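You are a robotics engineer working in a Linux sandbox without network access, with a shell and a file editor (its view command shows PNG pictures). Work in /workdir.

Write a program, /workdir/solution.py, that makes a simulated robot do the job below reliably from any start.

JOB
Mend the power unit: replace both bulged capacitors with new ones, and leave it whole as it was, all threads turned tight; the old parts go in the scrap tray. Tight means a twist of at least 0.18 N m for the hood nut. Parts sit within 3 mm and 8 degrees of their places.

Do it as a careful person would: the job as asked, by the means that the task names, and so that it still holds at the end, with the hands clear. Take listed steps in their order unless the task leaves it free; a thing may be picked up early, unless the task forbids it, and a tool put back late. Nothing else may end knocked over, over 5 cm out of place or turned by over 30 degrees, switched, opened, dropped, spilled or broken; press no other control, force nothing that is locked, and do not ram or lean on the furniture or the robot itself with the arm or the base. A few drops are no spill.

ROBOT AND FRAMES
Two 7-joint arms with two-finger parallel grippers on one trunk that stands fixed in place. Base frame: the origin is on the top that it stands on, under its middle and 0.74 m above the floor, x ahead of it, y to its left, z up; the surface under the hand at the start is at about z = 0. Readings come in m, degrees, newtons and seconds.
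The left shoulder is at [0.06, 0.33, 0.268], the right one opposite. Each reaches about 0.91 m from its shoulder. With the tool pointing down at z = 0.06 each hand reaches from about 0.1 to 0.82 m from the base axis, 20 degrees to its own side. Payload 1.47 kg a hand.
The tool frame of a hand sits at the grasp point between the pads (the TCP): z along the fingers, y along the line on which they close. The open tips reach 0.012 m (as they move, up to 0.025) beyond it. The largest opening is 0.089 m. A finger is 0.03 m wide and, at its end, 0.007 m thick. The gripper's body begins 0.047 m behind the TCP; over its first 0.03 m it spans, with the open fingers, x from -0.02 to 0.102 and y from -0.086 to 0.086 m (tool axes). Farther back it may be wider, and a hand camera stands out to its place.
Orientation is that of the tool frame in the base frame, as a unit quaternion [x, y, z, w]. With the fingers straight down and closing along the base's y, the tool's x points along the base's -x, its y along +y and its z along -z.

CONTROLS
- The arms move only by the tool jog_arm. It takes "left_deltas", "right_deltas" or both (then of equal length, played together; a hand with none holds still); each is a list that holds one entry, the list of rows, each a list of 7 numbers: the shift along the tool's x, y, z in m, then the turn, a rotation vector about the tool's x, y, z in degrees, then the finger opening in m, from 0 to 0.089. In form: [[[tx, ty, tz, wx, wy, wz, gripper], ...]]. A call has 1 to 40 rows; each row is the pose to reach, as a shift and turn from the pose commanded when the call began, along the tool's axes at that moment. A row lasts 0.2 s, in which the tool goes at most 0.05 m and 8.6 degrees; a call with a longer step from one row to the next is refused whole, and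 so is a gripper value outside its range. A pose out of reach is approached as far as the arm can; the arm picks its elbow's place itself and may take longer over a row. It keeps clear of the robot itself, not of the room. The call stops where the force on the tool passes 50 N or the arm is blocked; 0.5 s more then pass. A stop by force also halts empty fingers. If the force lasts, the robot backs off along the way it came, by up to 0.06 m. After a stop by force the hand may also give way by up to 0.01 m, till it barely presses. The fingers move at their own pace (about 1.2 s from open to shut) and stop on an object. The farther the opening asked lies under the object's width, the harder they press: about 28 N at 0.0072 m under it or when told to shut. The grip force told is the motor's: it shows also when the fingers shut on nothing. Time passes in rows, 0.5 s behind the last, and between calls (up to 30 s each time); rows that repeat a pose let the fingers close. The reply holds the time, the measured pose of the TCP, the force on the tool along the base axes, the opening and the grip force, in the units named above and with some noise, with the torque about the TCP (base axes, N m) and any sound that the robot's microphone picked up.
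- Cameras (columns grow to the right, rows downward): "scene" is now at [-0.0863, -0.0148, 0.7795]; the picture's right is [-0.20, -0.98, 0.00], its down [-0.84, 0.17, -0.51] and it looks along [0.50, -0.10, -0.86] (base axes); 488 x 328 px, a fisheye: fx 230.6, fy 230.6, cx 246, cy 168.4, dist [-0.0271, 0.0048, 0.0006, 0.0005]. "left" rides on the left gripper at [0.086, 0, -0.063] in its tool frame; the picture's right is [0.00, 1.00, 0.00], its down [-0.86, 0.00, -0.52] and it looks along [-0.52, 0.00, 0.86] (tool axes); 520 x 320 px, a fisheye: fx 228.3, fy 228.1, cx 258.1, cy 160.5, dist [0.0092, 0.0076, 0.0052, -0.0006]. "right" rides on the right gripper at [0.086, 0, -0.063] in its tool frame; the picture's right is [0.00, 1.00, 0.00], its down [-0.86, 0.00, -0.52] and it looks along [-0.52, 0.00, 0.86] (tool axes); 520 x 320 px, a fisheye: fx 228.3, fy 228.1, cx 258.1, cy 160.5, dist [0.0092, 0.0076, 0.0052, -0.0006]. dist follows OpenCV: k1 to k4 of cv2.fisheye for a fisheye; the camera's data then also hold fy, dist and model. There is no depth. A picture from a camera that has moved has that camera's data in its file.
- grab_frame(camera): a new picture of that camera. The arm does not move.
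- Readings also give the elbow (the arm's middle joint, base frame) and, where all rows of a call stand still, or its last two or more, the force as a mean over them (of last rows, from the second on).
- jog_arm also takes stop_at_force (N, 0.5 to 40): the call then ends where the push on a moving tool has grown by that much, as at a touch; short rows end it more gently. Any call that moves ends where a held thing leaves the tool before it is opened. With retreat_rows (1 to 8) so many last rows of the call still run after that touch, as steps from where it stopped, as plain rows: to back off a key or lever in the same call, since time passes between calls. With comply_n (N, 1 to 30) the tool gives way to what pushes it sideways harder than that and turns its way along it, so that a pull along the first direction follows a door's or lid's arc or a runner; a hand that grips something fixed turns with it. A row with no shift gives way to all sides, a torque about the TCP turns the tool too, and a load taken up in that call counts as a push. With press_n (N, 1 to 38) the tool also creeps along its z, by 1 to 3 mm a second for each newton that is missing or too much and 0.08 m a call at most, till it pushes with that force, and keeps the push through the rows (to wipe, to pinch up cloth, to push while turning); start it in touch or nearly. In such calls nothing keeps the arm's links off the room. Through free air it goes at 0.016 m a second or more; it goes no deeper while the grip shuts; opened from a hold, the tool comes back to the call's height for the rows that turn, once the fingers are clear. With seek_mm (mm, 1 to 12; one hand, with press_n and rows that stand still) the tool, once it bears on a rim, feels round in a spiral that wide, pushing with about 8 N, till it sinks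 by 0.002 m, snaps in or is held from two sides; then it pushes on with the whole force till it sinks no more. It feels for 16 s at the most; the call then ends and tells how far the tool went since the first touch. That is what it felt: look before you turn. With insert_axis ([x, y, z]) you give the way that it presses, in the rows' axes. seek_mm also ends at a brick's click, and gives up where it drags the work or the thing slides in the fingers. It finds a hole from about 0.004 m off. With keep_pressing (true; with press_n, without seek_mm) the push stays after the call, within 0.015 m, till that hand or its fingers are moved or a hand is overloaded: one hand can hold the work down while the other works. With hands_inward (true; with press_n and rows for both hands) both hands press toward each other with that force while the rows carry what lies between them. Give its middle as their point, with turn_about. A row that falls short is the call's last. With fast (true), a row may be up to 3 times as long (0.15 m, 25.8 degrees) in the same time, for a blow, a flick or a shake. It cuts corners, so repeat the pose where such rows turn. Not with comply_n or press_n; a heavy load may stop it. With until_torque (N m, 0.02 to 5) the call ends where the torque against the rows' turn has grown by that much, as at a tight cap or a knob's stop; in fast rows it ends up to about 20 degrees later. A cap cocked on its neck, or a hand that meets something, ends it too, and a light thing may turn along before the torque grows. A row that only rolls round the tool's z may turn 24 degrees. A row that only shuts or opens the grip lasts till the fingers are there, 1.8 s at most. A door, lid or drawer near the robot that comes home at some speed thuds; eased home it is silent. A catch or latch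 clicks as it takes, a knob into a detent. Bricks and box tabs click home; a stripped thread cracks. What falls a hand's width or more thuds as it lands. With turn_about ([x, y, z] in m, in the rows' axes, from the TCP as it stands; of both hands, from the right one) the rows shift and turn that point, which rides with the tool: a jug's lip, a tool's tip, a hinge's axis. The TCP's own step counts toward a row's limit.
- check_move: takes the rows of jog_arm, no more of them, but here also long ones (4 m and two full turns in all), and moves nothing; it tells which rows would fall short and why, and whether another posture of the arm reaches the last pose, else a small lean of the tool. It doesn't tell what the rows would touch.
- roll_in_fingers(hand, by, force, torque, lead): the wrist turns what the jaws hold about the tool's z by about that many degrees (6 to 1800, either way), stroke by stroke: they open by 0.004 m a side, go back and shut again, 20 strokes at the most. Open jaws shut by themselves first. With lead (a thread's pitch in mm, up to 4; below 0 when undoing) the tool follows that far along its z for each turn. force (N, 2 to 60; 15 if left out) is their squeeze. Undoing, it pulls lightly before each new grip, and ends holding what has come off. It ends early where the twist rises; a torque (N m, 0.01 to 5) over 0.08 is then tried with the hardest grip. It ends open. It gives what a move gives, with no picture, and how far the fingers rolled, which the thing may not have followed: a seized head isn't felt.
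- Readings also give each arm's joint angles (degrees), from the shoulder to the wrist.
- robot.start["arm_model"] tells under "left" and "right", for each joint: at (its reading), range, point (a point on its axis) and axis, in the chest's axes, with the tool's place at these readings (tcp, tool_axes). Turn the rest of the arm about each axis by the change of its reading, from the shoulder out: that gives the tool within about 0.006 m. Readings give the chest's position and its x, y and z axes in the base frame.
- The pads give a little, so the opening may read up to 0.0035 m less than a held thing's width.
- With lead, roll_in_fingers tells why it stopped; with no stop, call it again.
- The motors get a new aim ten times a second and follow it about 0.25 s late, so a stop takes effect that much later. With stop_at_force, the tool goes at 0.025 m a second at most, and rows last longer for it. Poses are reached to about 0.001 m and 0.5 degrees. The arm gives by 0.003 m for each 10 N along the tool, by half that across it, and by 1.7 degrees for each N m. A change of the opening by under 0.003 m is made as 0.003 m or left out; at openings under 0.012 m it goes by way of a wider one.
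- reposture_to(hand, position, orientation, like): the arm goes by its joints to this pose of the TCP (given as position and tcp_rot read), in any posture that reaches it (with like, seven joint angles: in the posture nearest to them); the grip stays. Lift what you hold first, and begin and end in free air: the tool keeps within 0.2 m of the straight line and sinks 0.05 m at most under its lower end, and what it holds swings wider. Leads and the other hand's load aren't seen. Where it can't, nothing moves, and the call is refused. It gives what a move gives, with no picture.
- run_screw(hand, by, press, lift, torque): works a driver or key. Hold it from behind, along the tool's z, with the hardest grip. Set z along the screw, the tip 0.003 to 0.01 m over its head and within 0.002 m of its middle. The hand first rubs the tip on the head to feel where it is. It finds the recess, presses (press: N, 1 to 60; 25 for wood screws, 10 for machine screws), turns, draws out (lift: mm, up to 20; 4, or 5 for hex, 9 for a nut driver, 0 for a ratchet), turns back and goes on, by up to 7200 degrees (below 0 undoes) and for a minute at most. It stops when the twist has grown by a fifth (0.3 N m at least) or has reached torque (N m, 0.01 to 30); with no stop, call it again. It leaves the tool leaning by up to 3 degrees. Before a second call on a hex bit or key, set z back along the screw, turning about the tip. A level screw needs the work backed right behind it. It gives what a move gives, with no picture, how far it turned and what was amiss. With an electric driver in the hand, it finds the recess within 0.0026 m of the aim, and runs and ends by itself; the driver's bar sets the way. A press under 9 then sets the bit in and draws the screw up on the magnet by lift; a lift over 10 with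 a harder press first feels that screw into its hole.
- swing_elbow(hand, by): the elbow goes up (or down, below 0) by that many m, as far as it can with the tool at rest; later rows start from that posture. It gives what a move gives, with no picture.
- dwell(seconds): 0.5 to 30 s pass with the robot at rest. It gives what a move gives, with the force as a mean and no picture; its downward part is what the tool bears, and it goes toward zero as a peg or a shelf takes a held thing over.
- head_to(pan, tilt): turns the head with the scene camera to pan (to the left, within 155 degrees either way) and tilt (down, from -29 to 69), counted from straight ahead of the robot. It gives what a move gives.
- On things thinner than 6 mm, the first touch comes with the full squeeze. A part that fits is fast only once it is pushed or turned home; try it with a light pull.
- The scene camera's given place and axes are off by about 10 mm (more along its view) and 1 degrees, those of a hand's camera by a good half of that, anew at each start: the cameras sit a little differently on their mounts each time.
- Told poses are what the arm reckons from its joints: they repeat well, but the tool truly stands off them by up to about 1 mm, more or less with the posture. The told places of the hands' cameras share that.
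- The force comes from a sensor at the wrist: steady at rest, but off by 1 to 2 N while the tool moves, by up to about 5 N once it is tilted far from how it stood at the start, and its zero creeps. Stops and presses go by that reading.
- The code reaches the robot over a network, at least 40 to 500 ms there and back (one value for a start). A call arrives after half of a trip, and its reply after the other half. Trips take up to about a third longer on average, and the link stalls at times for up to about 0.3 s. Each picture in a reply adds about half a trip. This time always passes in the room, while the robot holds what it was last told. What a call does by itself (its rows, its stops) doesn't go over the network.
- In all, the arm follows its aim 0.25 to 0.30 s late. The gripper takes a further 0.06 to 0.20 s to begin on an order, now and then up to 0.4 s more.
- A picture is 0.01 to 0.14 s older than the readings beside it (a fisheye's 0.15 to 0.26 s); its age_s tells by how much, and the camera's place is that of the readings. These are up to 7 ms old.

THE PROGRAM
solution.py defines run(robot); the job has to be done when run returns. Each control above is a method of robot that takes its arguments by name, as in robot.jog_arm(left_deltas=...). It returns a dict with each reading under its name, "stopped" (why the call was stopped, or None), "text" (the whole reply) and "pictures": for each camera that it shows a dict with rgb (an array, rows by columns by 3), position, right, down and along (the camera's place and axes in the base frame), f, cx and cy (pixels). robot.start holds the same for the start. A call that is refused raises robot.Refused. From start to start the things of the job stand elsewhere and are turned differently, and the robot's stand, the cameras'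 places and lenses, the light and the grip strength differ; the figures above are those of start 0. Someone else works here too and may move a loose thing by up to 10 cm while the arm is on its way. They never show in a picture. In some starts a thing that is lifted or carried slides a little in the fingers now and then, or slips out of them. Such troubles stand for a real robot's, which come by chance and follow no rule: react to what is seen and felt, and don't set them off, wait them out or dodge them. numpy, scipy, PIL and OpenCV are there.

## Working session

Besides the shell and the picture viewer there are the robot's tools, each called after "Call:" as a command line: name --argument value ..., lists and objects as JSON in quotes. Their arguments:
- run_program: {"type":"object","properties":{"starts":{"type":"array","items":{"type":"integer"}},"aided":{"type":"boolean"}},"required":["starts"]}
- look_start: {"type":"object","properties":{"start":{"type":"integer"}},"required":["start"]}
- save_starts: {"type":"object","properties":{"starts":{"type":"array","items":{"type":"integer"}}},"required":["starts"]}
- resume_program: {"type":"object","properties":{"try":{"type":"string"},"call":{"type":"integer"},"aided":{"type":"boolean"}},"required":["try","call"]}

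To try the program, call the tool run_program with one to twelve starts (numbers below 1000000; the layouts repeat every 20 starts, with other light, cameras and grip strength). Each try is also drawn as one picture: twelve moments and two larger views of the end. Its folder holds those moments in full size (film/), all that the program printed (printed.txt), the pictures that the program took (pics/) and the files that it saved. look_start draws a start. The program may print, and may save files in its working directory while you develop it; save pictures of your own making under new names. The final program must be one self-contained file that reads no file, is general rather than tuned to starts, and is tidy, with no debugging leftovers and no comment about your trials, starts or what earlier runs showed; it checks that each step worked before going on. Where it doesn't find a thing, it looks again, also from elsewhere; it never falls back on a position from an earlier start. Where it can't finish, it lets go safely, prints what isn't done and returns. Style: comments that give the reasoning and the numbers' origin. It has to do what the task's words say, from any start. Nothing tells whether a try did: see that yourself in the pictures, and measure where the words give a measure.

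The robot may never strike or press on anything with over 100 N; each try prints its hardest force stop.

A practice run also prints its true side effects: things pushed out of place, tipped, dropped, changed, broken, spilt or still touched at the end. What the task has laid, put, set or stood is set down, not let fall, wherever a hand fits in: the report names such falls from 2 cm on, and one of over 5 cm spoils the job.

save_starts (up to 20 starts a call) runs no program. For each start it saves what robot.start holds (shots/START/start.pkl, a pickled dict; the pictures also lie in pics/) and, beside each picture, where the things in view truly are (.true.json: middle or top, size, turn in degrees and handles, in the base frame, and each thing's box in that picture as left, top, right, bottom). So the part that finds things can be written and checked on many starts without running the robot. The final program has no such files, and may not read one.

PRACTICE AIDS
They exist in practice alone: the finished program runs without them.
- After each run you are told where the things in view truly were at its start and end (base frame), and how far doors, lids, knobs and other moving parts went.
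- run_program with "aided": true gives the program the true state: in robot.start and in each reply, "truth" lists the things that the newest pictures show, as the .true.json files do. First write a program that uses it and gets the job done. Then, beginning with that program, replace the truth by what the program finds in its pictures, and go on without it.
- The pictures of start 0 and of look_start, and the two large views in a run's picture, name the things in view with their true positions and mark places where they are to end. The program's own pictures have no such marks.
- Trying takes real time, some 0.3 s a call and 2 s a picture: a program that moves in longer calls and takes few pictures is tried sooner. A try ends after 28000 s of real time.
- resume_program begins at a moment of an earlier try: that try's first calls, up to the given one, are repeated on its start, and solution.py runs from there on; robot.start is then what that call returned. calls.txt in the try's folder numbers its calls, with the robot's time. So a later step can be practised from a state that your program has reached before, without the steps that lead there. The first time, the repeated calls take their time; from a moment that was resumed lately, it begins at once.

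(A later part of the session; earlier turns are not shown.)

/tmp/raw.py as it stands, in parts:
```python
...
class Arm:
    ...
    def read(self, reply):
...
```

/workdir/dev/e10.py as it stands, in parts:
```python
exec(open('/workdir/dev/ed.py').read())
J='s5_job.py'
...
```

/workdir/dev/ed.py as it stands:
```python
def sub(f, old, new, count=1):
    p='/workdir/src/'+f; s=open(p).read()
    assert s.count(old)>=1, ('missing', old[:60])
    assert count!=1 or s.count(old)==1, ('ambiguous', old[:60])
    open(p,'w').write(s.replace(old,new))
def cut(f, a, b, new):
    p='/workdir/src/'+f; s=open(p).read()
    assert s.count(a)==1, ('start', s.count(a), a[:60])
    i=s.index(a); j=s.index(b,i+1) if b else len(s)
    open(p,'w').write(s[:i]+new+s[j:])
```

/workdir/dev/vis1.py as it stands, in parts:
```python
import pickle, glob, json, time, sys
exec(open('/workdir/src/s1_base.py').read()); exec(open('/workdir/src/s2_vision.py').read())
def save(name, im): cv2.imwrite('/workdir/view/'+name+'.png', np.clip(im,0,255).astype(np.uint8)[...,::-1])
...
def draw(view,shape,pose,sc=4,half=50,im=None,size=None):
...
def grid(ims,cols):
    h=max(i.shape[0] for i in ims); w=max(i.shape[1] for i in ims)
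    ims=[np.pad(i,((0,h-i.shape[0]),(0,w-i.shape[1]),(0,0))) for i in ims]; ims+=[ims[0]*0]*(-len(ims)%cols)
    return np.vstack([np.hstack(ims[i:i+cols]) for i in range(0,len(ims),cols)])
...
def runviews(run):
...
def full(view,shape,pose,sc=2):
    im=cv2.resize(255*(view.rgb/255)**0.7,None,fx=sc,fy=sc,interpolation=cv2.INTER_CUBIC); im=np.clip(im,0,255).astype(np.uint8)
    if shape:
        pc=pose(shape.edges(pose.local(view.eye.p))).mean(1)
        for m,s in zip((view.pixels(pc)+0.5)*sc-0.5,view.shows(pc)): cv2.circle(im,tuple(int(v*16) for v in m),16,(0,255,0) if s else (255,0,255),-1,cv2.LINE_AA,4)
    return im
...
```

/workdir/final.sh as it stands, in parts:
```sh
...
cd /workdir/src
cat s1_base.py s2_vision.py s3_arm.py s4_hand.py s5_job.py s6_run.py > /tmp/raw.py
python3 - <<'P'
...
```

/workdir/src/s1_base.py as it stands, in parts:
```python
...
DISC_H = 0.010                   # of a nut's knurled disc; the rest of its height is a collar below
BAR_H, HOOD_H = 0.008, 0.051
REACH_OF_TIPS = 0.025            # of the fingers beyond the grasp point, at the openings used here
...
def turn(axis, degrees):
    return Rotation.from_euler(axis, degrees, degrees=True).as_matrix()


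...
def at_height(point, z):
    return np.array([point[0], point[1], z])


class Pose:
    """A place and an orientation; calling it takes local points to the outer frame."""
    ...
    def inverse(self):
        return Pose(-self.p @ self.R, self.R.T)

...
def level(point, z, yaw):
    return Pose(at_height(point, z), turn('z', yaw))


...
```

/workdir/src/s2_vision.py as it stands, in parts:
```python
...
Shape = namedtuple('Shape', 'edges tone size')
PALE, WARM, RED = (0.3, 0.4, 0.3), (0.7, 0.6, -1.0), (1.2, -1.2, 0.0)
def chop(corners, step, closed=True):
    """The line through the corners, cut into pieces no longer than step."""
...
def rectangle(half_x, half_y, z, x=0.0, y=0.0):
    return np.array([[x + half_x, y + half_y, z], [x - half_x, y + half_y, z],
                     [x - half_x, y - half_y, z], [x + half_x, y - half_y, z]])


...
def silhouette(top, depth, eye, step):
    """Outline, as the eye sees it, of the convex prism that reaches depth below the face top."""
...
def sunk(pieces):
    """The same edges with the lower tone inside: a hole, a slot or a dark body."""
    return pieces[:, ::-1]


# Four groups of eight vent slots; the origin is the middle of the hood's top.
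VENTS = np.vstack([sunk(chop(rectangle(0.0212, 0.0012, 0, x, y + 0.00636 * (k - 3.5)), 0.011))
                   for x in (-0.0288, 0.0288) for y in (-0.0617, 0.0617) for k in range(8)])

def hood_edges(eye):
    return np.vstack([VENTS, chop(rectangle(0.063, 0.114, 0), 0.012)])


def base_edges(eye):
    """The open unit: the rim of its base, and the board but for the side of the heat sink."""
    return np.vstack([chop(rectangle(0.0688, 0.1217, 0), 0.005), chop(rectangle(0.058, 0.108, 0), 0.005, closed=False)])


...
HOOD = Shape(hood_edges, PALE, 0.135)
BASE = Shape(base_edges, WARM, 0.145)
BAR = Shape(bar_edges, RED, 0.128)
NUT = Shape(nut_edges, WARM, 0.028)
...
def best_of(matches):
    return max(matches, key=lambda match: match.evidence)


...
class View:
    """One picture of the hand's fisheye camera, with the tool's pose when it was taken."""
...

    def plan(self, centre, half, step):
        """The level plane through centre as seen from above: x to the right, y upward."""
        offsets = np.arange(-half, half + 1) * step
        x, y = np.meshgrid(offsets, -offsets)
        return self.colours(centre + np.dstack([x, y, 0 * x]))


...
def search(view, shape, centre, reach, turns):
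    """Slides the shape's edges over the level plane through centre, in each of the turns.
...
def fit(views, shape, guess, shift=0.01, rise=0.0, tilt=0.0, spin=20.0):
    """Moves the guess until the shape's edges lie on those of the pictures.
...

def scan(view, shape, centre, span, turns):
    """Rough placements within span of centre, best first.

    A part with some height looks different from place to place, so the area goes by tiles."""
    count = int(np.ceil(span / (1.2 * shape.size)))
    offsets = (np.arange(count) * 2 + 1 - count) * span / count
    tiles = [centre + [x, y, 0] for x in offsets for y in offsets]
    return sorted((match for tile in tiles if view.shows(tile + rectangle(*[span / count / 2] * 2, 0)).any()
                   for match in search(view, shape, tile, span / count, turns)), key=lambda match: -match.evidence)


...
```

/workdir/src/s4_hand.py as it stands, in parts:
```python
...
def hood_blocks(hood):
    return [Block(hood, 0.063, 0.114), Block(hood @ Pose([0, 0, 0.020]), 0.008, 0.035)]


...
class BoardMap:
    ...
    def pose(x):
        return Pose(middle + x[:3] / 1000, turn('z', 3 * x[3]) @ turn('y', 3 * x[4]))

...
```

View /workdir/view/a.png

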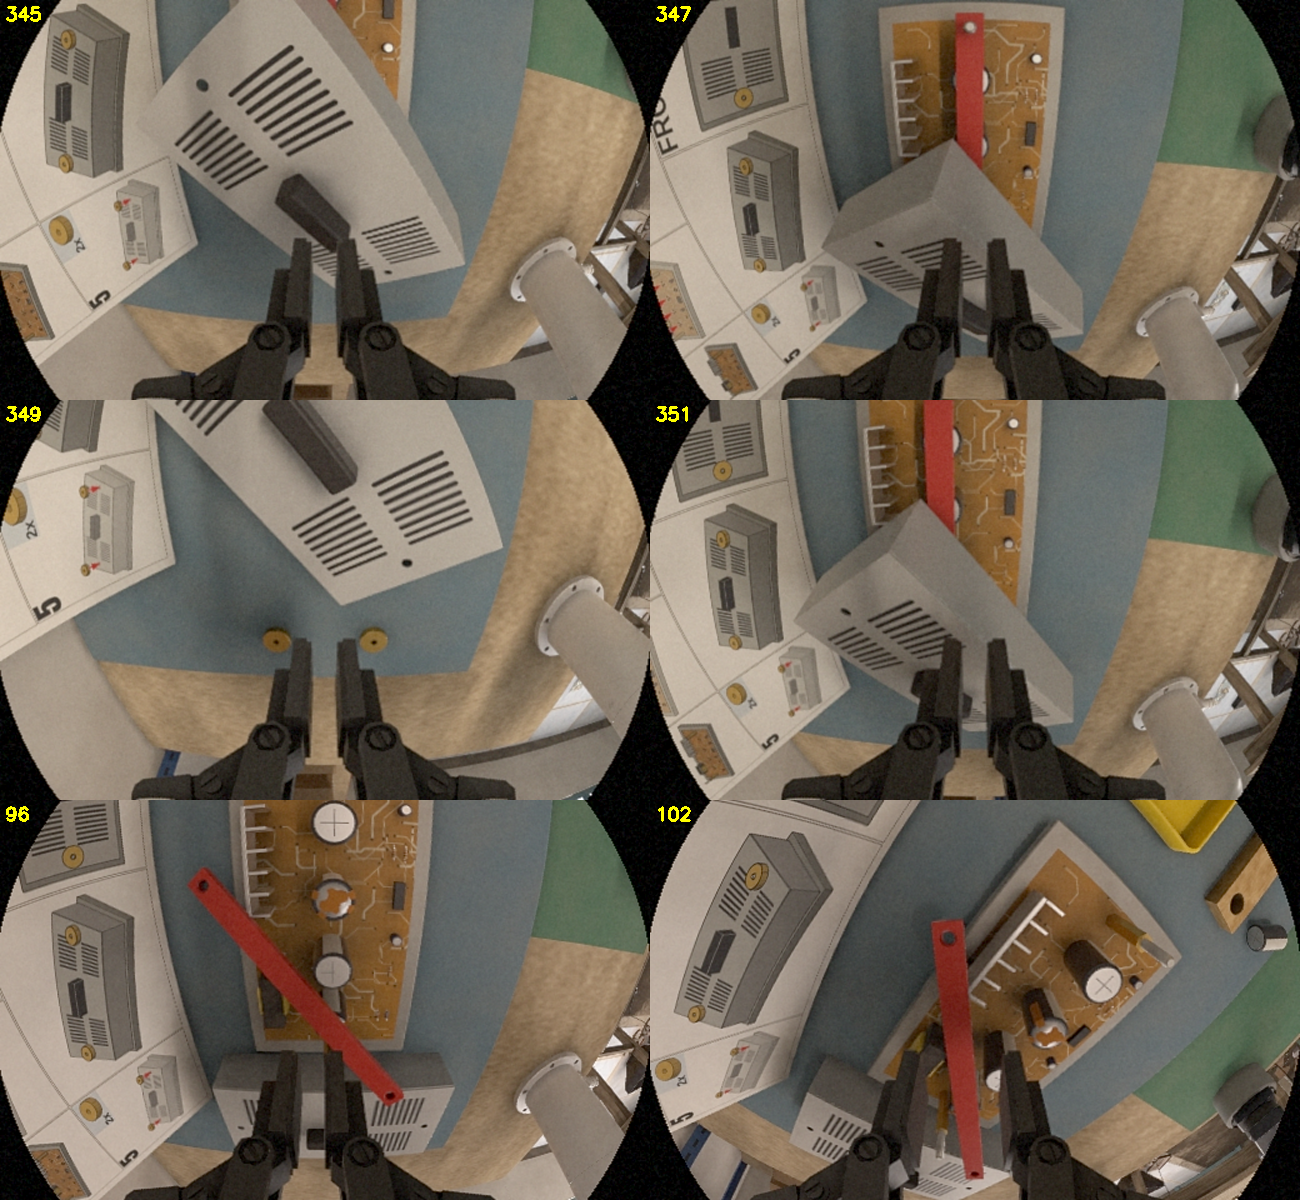

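```bash
cd /workdir; python3 - <<'P'
import glob,re,numpy as np,collections
d=collections.defaultdict(list)
for f in sorted(glob.glob('/workdir/runs/02[2-4]*/log.txt')):
    step=None;bad=False
    for l in open(f):
        if l.startswith('== ') and l.split()[1].isdigit(): step=int(l.split()[1]); bad=False
        if l[0].islower(): bad=True
        m=re.match(r'\* locate (.*?) (\d\.\d+) \[(.*?)\]',l)
        if m and not bad:
            z=float(m.group(3).split()[2]); d[m.group(1).replace('left ','').replace('right ',''),'on' if z>70 else 'off', step>9].append(float(m.group(2)))
for k,v in sorted(d.items()): print(k,len(v),np.percentile(v,[0,5,25,50]).round(2))
P
grep -n 'DROP\|locate\|^[a-z]\|pick' runs/026_start144/log.txt | sed -n 1,40p | cut -c1-150 | sed -n 4,24p;  sed -n 730,745p runs/026_start140/log.txt | cut -c1-100
```

```text
('clamp bar', 'off', True) 18 [0.85 0.95 0.98 0.98]
('clamp bar', 'on', False) 36 [0.88 0.94 0.96 0.96]
('clamp bar', 'on', True) 16 [0.88 0.88 0.95 0.96]
('holder', 'off', False) 47 [0.7  0.7  0.98 0.98]
('holder', 'off', True) 46 [0.71 0.97 0.98 0.98]
('hood', 'off', True) 18 [0.9  0.92 0.92 0.93]
('hood', 'on', False) 36 [0.83 0.84 0.87 0.89]
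('hood', 'on', True) 18 [0.63 0.77 0.86 0.88]
('nut', 'off', True) 36 [0.98 0.98 0.98 0.98]
('nut', 'on', True) 32 [0.95 0.96 0.96 0.97]
('tray', 'off', False) 198 [0.08 0.14 0.9  0.96]
('tray', 'off', True) 33 [0.95 0.95 0.96 0.98]
104:* pick clamp bar 0.96 [398.76 100.32  75.  ] -0.15 [0. 0. 1.] 0.018
111:== DROP clamp bar [  2.  41. 135.]
113:take off: the part slipped out of the fingers
117:* locate clamp bar 0.086 [405.33 168.02 116.55] 10.96 [-0.  0.  1.]
122:* locate clamp bar 0.80 [405.96 153.32  74.  ] 35.79 [-0.  0.  1.]
127:* locate clamp bar 0.80 [406.07 153.16  74.  ] 35.92 [ 0. -0.  1.]
130:* pick clamp bar 0.57 [406.89 152.57  74.  ] 36.51 [ 0. -0.  1.] 0.07
136:take off: the fingers closed on 0.000 m instead of 0.016 m
141:* locate clamp bar 0.80 [405.53 153.7   74.  ] 35.80 [-0.  0.  1.]
146:* locate clamp bar 0.79 [405.4  153.82  74.  ] 35.80 [-0.  0.  1.]
149:* pick clamp bar 0.57 [406.87 152.41  74.  ] 36.53 [-0.  0.  1.] 0.07
154:take off: the fingers closed on 0.000 m instead of 0.016 m
159:* locate clamp bar 0.83 [405.77 153.41  74.  ] 36.28 [-0.  0.  1.]
164:* locate clamp bar 0.80 [405.79 153.47  74.  ] 35.77 [-0.  0.  1.]
167:* pick clamp bar 0.58 [406.25 153.4   74.  ] 36.41 [-0.  0.  1.] 0.07
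173:take off: the fingers closed on 0.000 m instead of 0.016 m
178:* locate clamp bar 0.80 [405.55 153.41  74.  ] 35.77 [-0.  0.  1.]
183:* locate clamp bar 0.80 [405.21 154.17  74.  ] 35.73 [-0.  0.  1.]
186:* pick clamp bar 0.56 [406.94 152.51  74.  ] 36.53 [-0.  0.  1.] 0.07
192:take off: the fingers closed on 0.000 m instead of 0.016 m
197:* locate clamp bar 0.77 [406.53 152.33  74.  ] 35.89 [-0.  0.  1.]
  [525] t=1192.7 pic
* sight 0.87 [0.07 0.11 0.  ] -0.0008133
  [526] t=1195.3 l6  p=[399.  250.4 208.1] yaw=90.0 lean=-0.1 F=[-0.3, -0.4, -0.6] Tz=0.0 w=0.0099 q
  [527] t=1195.3 pic
* locate left nut 0.49 [400.09 191.79 118.7 ] 108.94 [-0.01 -0.    1.  ]
  [528] t=1197.4 l3  p=[398.8 229.7 179.9] yaw=90.0 lean=-0.2 F=[0.0, 0.2, -0.4] Tz=0.0 w=0.0099 q=[
  [529] t=1197.4 pic
  [530] t=1201.1 l3  p=[401.  249.2 179.9] yaw=90.0 lean=-0.1 F=[-0.3, -0.2, -0.7] Tz=0.0 w=0.0099 q
  [531] t=1201.1 pic
* locate left nut 0.79 [402.13 195.    90.  ] -3.90 [-0. -0.  1.]
  [532] t=1203.0 l3  p=[402.1 247.7 179.6] yaw=90.0 lean=-0.2 F=[-0.2, 0.0, -0.4] Tz=0.0 w=0.0099 q=
  [533] t=1203.0 pic
* locate left nut 0.88 [402.03 191.35  97.59] -177.83 [ 0.21 -0.58  0.78]
* back left nut [ 2.95 -6.83  7.59] 1.99
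put back: the left nut is not in its place
  [534] t=1205.7 l6  p=[399.4  88.9 206.4] yaw=90.0 lean=-0.1 F=[-0.5, 0.0, -0.6] Tz=0.0 w=0.0099 q=
```

```bash
cd /workdir; python3 - <<'P'
exec(open('/workdir/dev/ed.py').read())
sub('s2_vision.py','''def base_edges(eye):''','''def handle_edges(eye):
    return sunk(silhouette(rectangle(0.008, 0.035, HANDLE_H), HANDLE_H, eye, 0.004))


def base_edges(eye):''')
sub('s2_vision.py','''BASE = Shape(''','''HANDLE = Shape(handle_edges, PALE, 0.065)       # unlike the vents, it looks much the same at any slope
BASE = Shape(''')
sub('s1_base.py','BAR_H, HOOD_H = 0.008, 0.051','BAR_H, HOOD_H, HANDLE_H = 0.008, 0.051, 0.020')
sub('s4_hand.py','hood @ Pose([0, 0, 0.020])','hood @ Pose([0, 0, HANDLE_H])')
sub('s2_vision.py','''def scan(view''','''def fit_slopes(views, shape, guess, slopes, rises):
    """The best fit from each of the slopes (turns in its own frame) and rises along the line of sight."""
    sight = (guess.p - views[0].eye.p) / (guess.p[2] - views[0].eye.p[2])
    turns = [guess.R @ turn('z', yaw) for yaw in range(-12, 13, 3) if shape is not NUT or not yaw]
    rough = [search(views[0], shape, guess.p + rise * sight, 0.02, [R @ slope for R in turns])[0] for rise in rises for slope in slopes]
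    return best_of(fit(views, shape, match.pose, rise=0.01, tilt=8) for match in rough)


def aslant(views, shape, guess):
    """Fits a fallen part that may rest on other things, so that its height and slope are unknown."""
    rises = np.arange(-0.048, 0.049, 0.008)
    if shape is NUT:
        slopes = [turn('z', yaw) @ turn('y', angle) for angle in (25, 55, 90) for yaw in range(0, 360, 40)]
        return fit_slopes(views, NUT, Pose(guess.p), [np.eye(3)] + slopes, rises[3:-3])
    guess = level(guess.p, guess.p[2], guess.yaw)
    if shape is BAR:
        return fit_slopes(views, BAR, guess, [turn('x', angle) for angle in range(-24, 25, 6)], rises)
    handle = fit_slopes(views, HANDLE, guess, [turn('x', angle) for angle in range(-24, 25, 12)], rises).pose
    return fit_slopes(views, HOOD, handle, [turn('y', angle) for angle in range(-24, 25, 6)], [0])


def scan(view''')
P
cat > dev/g11.py <<'P'
exec(open('/workdir/dev/vis1.py').read())
ims=[]
def show(name,vs,shape,m,t):
    print(name,round(m.quality,2),m.pose.p*1000,round(m.pose.yaw,1),m.pose.R[:,2],'tilt',round(np.degrees(np.arccos(m.pose.R[2,2])),1),'t',round(time.time()-t,1),flush=True)
    ims.extend(full(v,shape,m.pose,1.25) for v in vs)
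V=runviews('026_start141')
for n in (345,347,349,351):
    v=V[n]; t=time.time(); place=v.tool.p-turn('z',90)@[0.05,0,0]
    turns=[turn('z',y) for y in range(0,180,6)]
    g=[fit([v],HANDLE,m.pose) for z in (0.059,0.077,0.117) for m in scan(v,HANDLE,at_height(place,z),0.15,turns)[:3]]
    g.sort(key=lambda m:-m.quality); print(n,[(round(m.quality,2),(m.pose.p*1000).round(),round(m.pose.yaw)) for m in g[:4]],round(time.time()-t,1))
    if n==345: guess=g[0].pose
t=time.time(); vs=[V[345],V[351]]; show('hood',vs,HOOD,aslant(vs,HOOD,guess),t)
V=runviews('026_start144'); vs=[V[96],V[102]]; t=time.time(); show('bar',vs,BAR,aslant(vs,BAR,level([0.406,0.153],0.074,35.8)),t)
V=runviews('026_start140'); vs=[V[531],V[529]]; t=time.time(); show('nut',vs,NUT,aslant(vs,NUT,level([0.402,0.195],0.09,0)),t)
print([x for x in V[531].truth if 'nut' in x['name']])
save('a',grid(ims,2))
P
python3 dev/g11.py
```

```text
345 [(np.float64(0.47), array([400., 180.,  59.]), 40), (np.float64(0.1), array([414., 224., 117.]), 174), (np.float64(0.05), array([429., 117.,  77.]), 121), (np.float64(0.02), array([380., 200., 117.]), 14)] 2.5
347 [(np.float64(0.54), array([464.,  10.,  59.]), 0), (np.float64(0.43), array([502., -46.,  77.]), 1), (np.float64(0.37), array([441., 126.,  59.]), 105), (np.float64(0.26), array([502., -64.,  77.]), 1)] 2.5
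349 [(np.float64(0.32), array([400., 159.,  77.]), 36), (np.float64(0.17), array([402., 162.,  59.]), 36), (np.float64(0.11), array([396., 128., 117.]), -3), (np.float64(0.01), array([439., 107., 117.]), 0)] 2.5
351 [(np.float64(0.5), array([501.,  46., 117.]), 163), (np.float64(0.19), array([441., -64.,  59.]), 2), (np.float64(0.07), array([370., -57.,  77.]), 0), (np.float64(0.0), array([443., -84.,  59.]), 0)] 2.4
hood 0.12 [399.12 176.27  71.29] 33.3 [0.11 0.42 0.9 ] tilt 25.5 t 4.2
bar 0.96 [416.24 141.18  71.26] 39.6 [ 0.09 -0.13  0.99] tilt 8.8 t 13.6
nut 0.89 [401.76 190.97  98.88] -84.8 [ 0.13 -0.57  0.81] tilt 35.8 t 5.6
[{'name': 'hood nut', 'centre': [0.4, 0.195, 0.094], 'size': [0.026, 0.026, 0.013], 'yaw': -24.0, 'tilt': 40, 'foot_top_z': [0.077, 0.11]}, {'name': 'hood nut', 'centre': [0.444, 0.395, 0.015], 'size': [0.026, 0.026, 0.013], 'yaw': 90.0, 'tilt': 0, 'foot_top_z': [0.008, 0.021]}]
```

View /workdir/view/a.png

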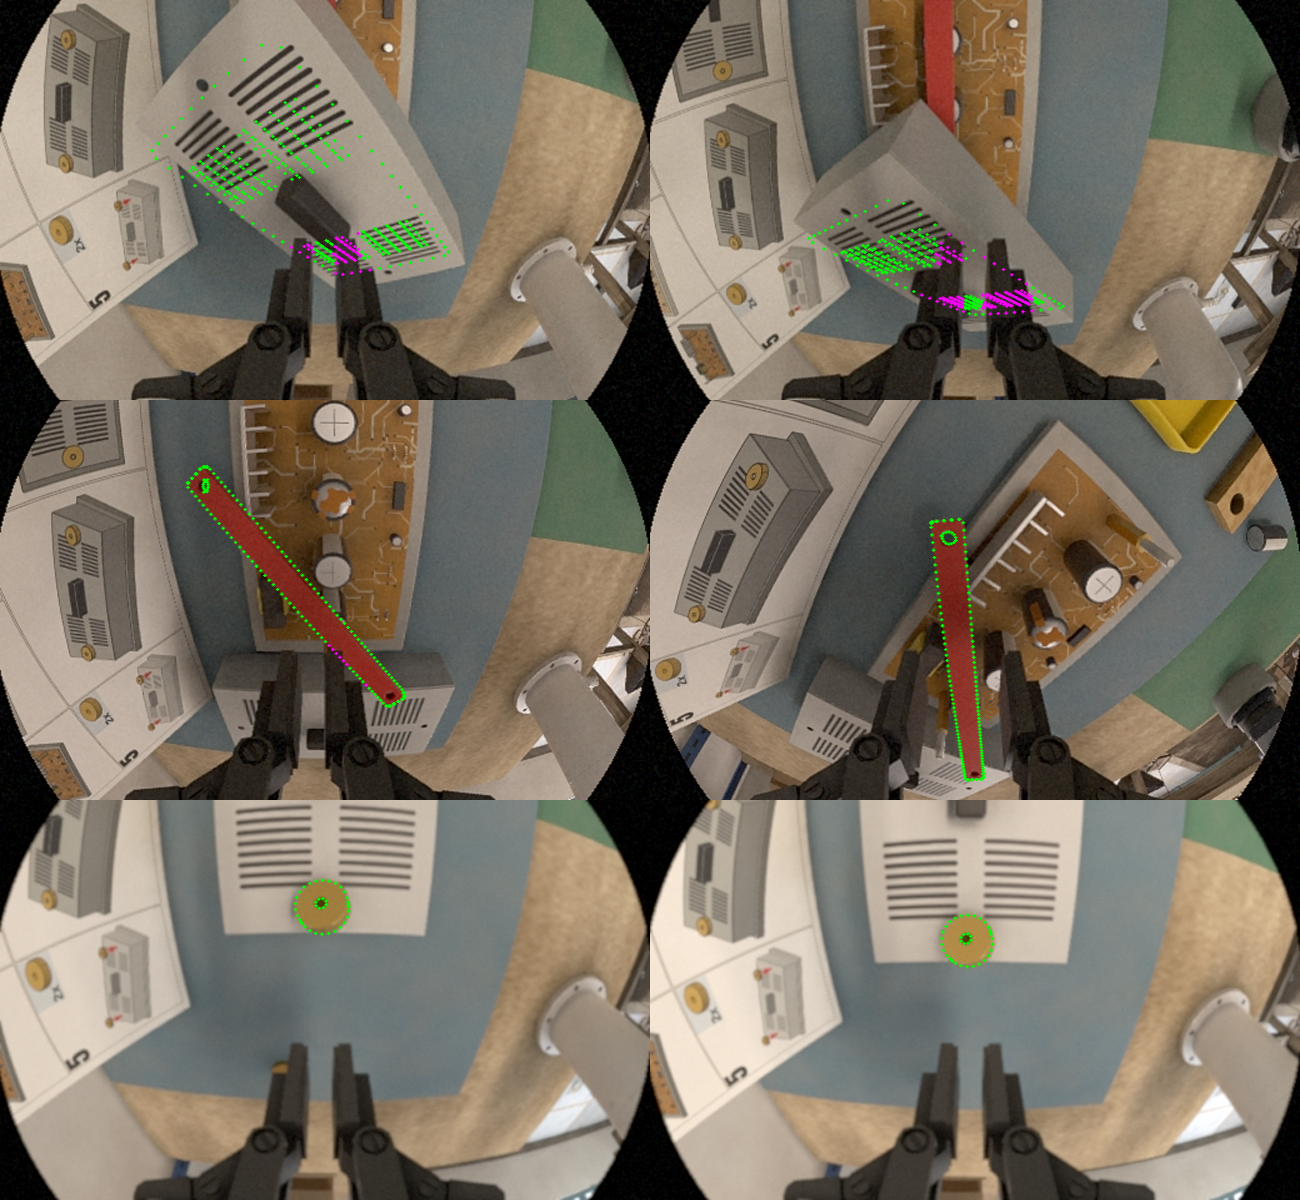

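```bash
cd /workdir; cat > dev/g11.py <<'P'
exec(open('/workdir/dev/vis1.py').read())
ims=[]
def show(name,vs,shape,m,t):
    print(name,round(m.quality,2),m.pose.p*1000,round(m.pose.yaw,1),m.pose.R[:,2],'tilt',round(np.degrees(np.arccos(m.pose.R[2,2])),1),'t',round(time.time()-t,1),flush=True)
    ims.extend(draw(v,shape,m.pose,4,75) if shape is HANDLE else full(v,shape,m.pose,1.25) for v in vs)
V=runviews('026_start141')
guess=level([0.4,0.18],0.059,40)
t=time.time(); vs=[V[345],V[349]]
h=fit_slopes(vs, HANDLE, guess, [turn('x', angle) for angle in range(-24, 25, 12)], np.arange(-0.048, 0.049, 0.008)); show('handle',vs,HANDLE,h,t)
show('hood',vs,HOOD,aslant(vs,HOOD,guess),t)
save('a',grid(ims,2))
P
python3 dev/g11.py
```

```text
handle 0.66 [398.5  167.71  83.03] 36.0 [-0.13  0.15  0.98] tilt 11.6 t 3.7
hood 0.28 [388.86 169.43  85.72] 34.2 [0.15 0.37 0.92] tilt 23.5 t 7.1
```

View /workdir/view/a.png

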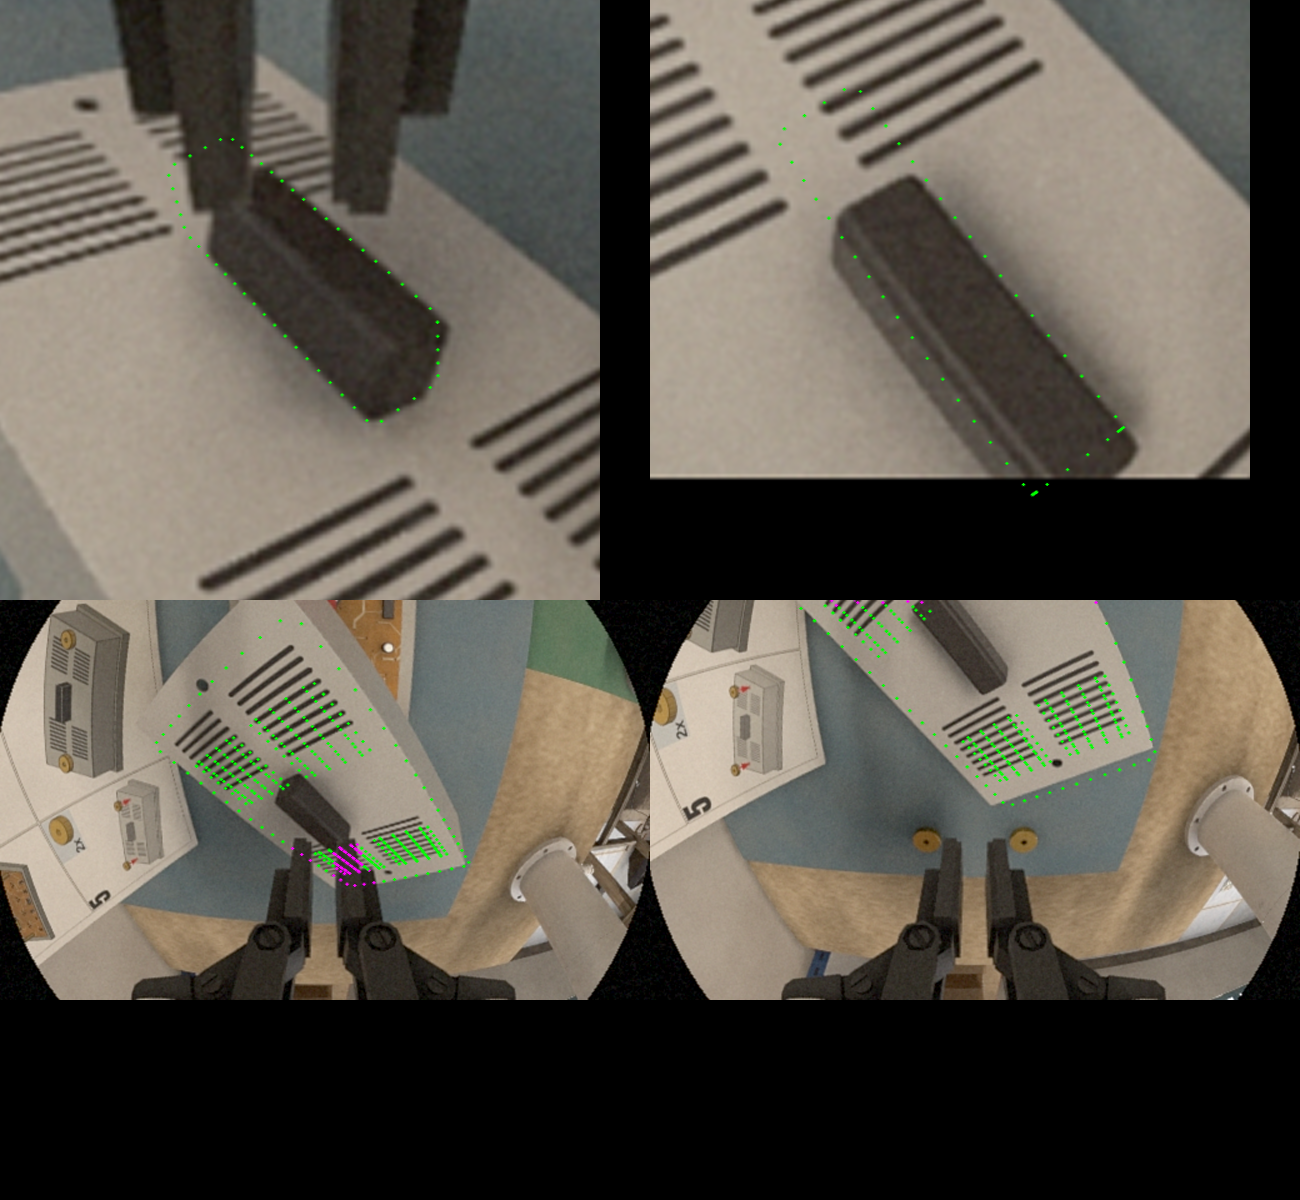

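```bash
cd /workdir; python3 - <<'P'
exec(open('/workdir/dev/ed.py').read())
cut('s2_vision.py','def handle_edges(eye):','def base_edges','''def patch_edges(eye):
    """The hood in a coarse picture, where each group of vents is one dark patch."""
    patches = [sunk(chop(rectangle(0.0212, 0.0245, 0, x, y), 0.008)) for x, y in VENT_GROUPS]
    return np.vstack(patches + [silhouette(rectangle(0.063, 0.114, 0), HOOD_H, eye, 0.008)])


''')
cut('s2_vision.py','VENTS = np','def hood_edges','''VENT_GROUPS = [(x, y) for x in (-0.0288, 0.0288) for y in (-0.0617, 0.0617)]
VENTS = np.vstack([sunk(chop(rectangle(0.0212, 0.0012, 0, x, y + 0.00636 * (k - 3.5)), 0.011))
                   for x, y in VENT_GROUPS for k in range(8)])


''')
cut('s2_vision.py','HANDLE = Shape','BASE = Shape','''PATCHES = Shape(patch_edges, PALE, 0.170)
''')
sub('s2_vision.py','''    def plan(self, centre''','''    def coarse(self):
        """At a quarter of the size, so that a search is quicker and a fit reaches further."""
        lens = {**self.lens, **{key: self.lens[key] / 4 for key in ('f', 'fy')},
                **{key: (self.lens[key] - 1.5) / 4 for key in ('cx', 'cy')},
                'rgb': cv2.resize(self.rgb, None, fx=0.25, fy=0.25, interpolation=cv2.INTER_AREA)}
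        return View(lens, self.tool, self.tool.inverse() @ self.eye, self.opening)

    def plan(self, centre''')
cut('s2_vision.py','def fit_slopes(','def scan(view','''def aslant(views, shape, guess):
    """Fits a fallen nut or bar that may rest on other things, its height and slope being unknown."""
    if shape is NUT:
        groups = [[np.eye(3)]] + [[turn('z', yaw) @ turn('y', angle)] for angle in (25, 55, 90) for yaw in range(0, 360, 40)]
    else:
        groups = [[turn('z', guess.yaw + yaw) @ turn('x', angle) for yaw in range(-12, 13, 3)] for angle in range(-24, 25, 6)]
    sight = (guess.p - views[0].eye.p) / (guess.p[2] - views[0].eye.p[2])
    return best_of(fit(views, shape, search(views[0], shape, guess.p + rise * sight, 0.02, turns)[0].pose, rise=0.01, tilt=8)
                   for rise in np.arange(-0.048, 0.049, 0.008) if abs(rise) < shape.size for turns in groups)


def hood_aslant(view, guess):
    """The like for the hood, which is large enough to tell its height and slope in one view."""
    small, turns = view.coarse(), [turn('z', guess.yaw + yaw) for yaw in range(-42, 43, 6)]
    slopes = [turn('x', pitch) @ turn('y', roll) for pitch in range(-24, 25, 8) for roll in range(-36, 37, 12)]
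    for reach in (0.08, 0.03):                                          # its look changes from place to place
        rough = [search(small, PATCHES, at_height(guess.p, z), reach, [R @ slope for R in turns])[0]
                 for z in np.arange(0.06, 0.15, 0.014) for slope in slopes]
        rough.sort(key=lambda match: -match.quality)
        guess = max((fit([small], PATCHES, match.pose, rise=0.02, tilt=10) for match in rough[:12]), key=lambda match: match.quality).pose
        turns = [turn('z', guess.yaw + yaw) for yaw in (-4, 0, 4)]
    return fit([view], HOOD, guess, rise=0.01, tilt=4)


''')
P
cat > dev/g11.py <<'P'
exec(open('/workdir/dev/vis1.py').read())
ims=[]
def show(name,vs,shape,m,t):
    print(name,round(m.quality,2),m.pose.p*1000,round(m.pose.yaw,1),m.pose.R[:,2],'tilt',round(np.degrees(np.arccos(m.pose.R[2,2])),1),'t',round(time.time()-t,1),flush=True)
    ims.extend(full(v,shape,m.pose,1.25) for v in vs)
V=runviews('026_start141')
for n,g in ((345,level([0.43,0.12],0.1,20)),(345,level([0.36,0.2],0.1,60)),(349,level([0.4,0.17],0.1,20)),(351,level([0.4,0.17],0.1,20))):
    t=time.time(); show('hood',[V[n]],HOOD,hood_aslant(V[n],g),t)
save('a',grid(ims,2))
P
python3 dev/g11.py
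```

```text
hood 0.86 [399.97 155.62  92.12] 33.9 [0.16 0.3  0.94] tilt 19.7 t 20.4
hood 0.86 [399.97 155.62  92.14] 33.9 [0.16 0.3  0.94] tilt 19.7 t 15.3
hood 0.65 [399.89 156.26  92.4 ] 33.8 [0.15 0.3  0.94] tilt 19.7 t 23.6
hood 0.55 [399.86 155.29  92.17] 33.9 [0.15 0.3  0.94] tilt 19.7 t 12.7
```

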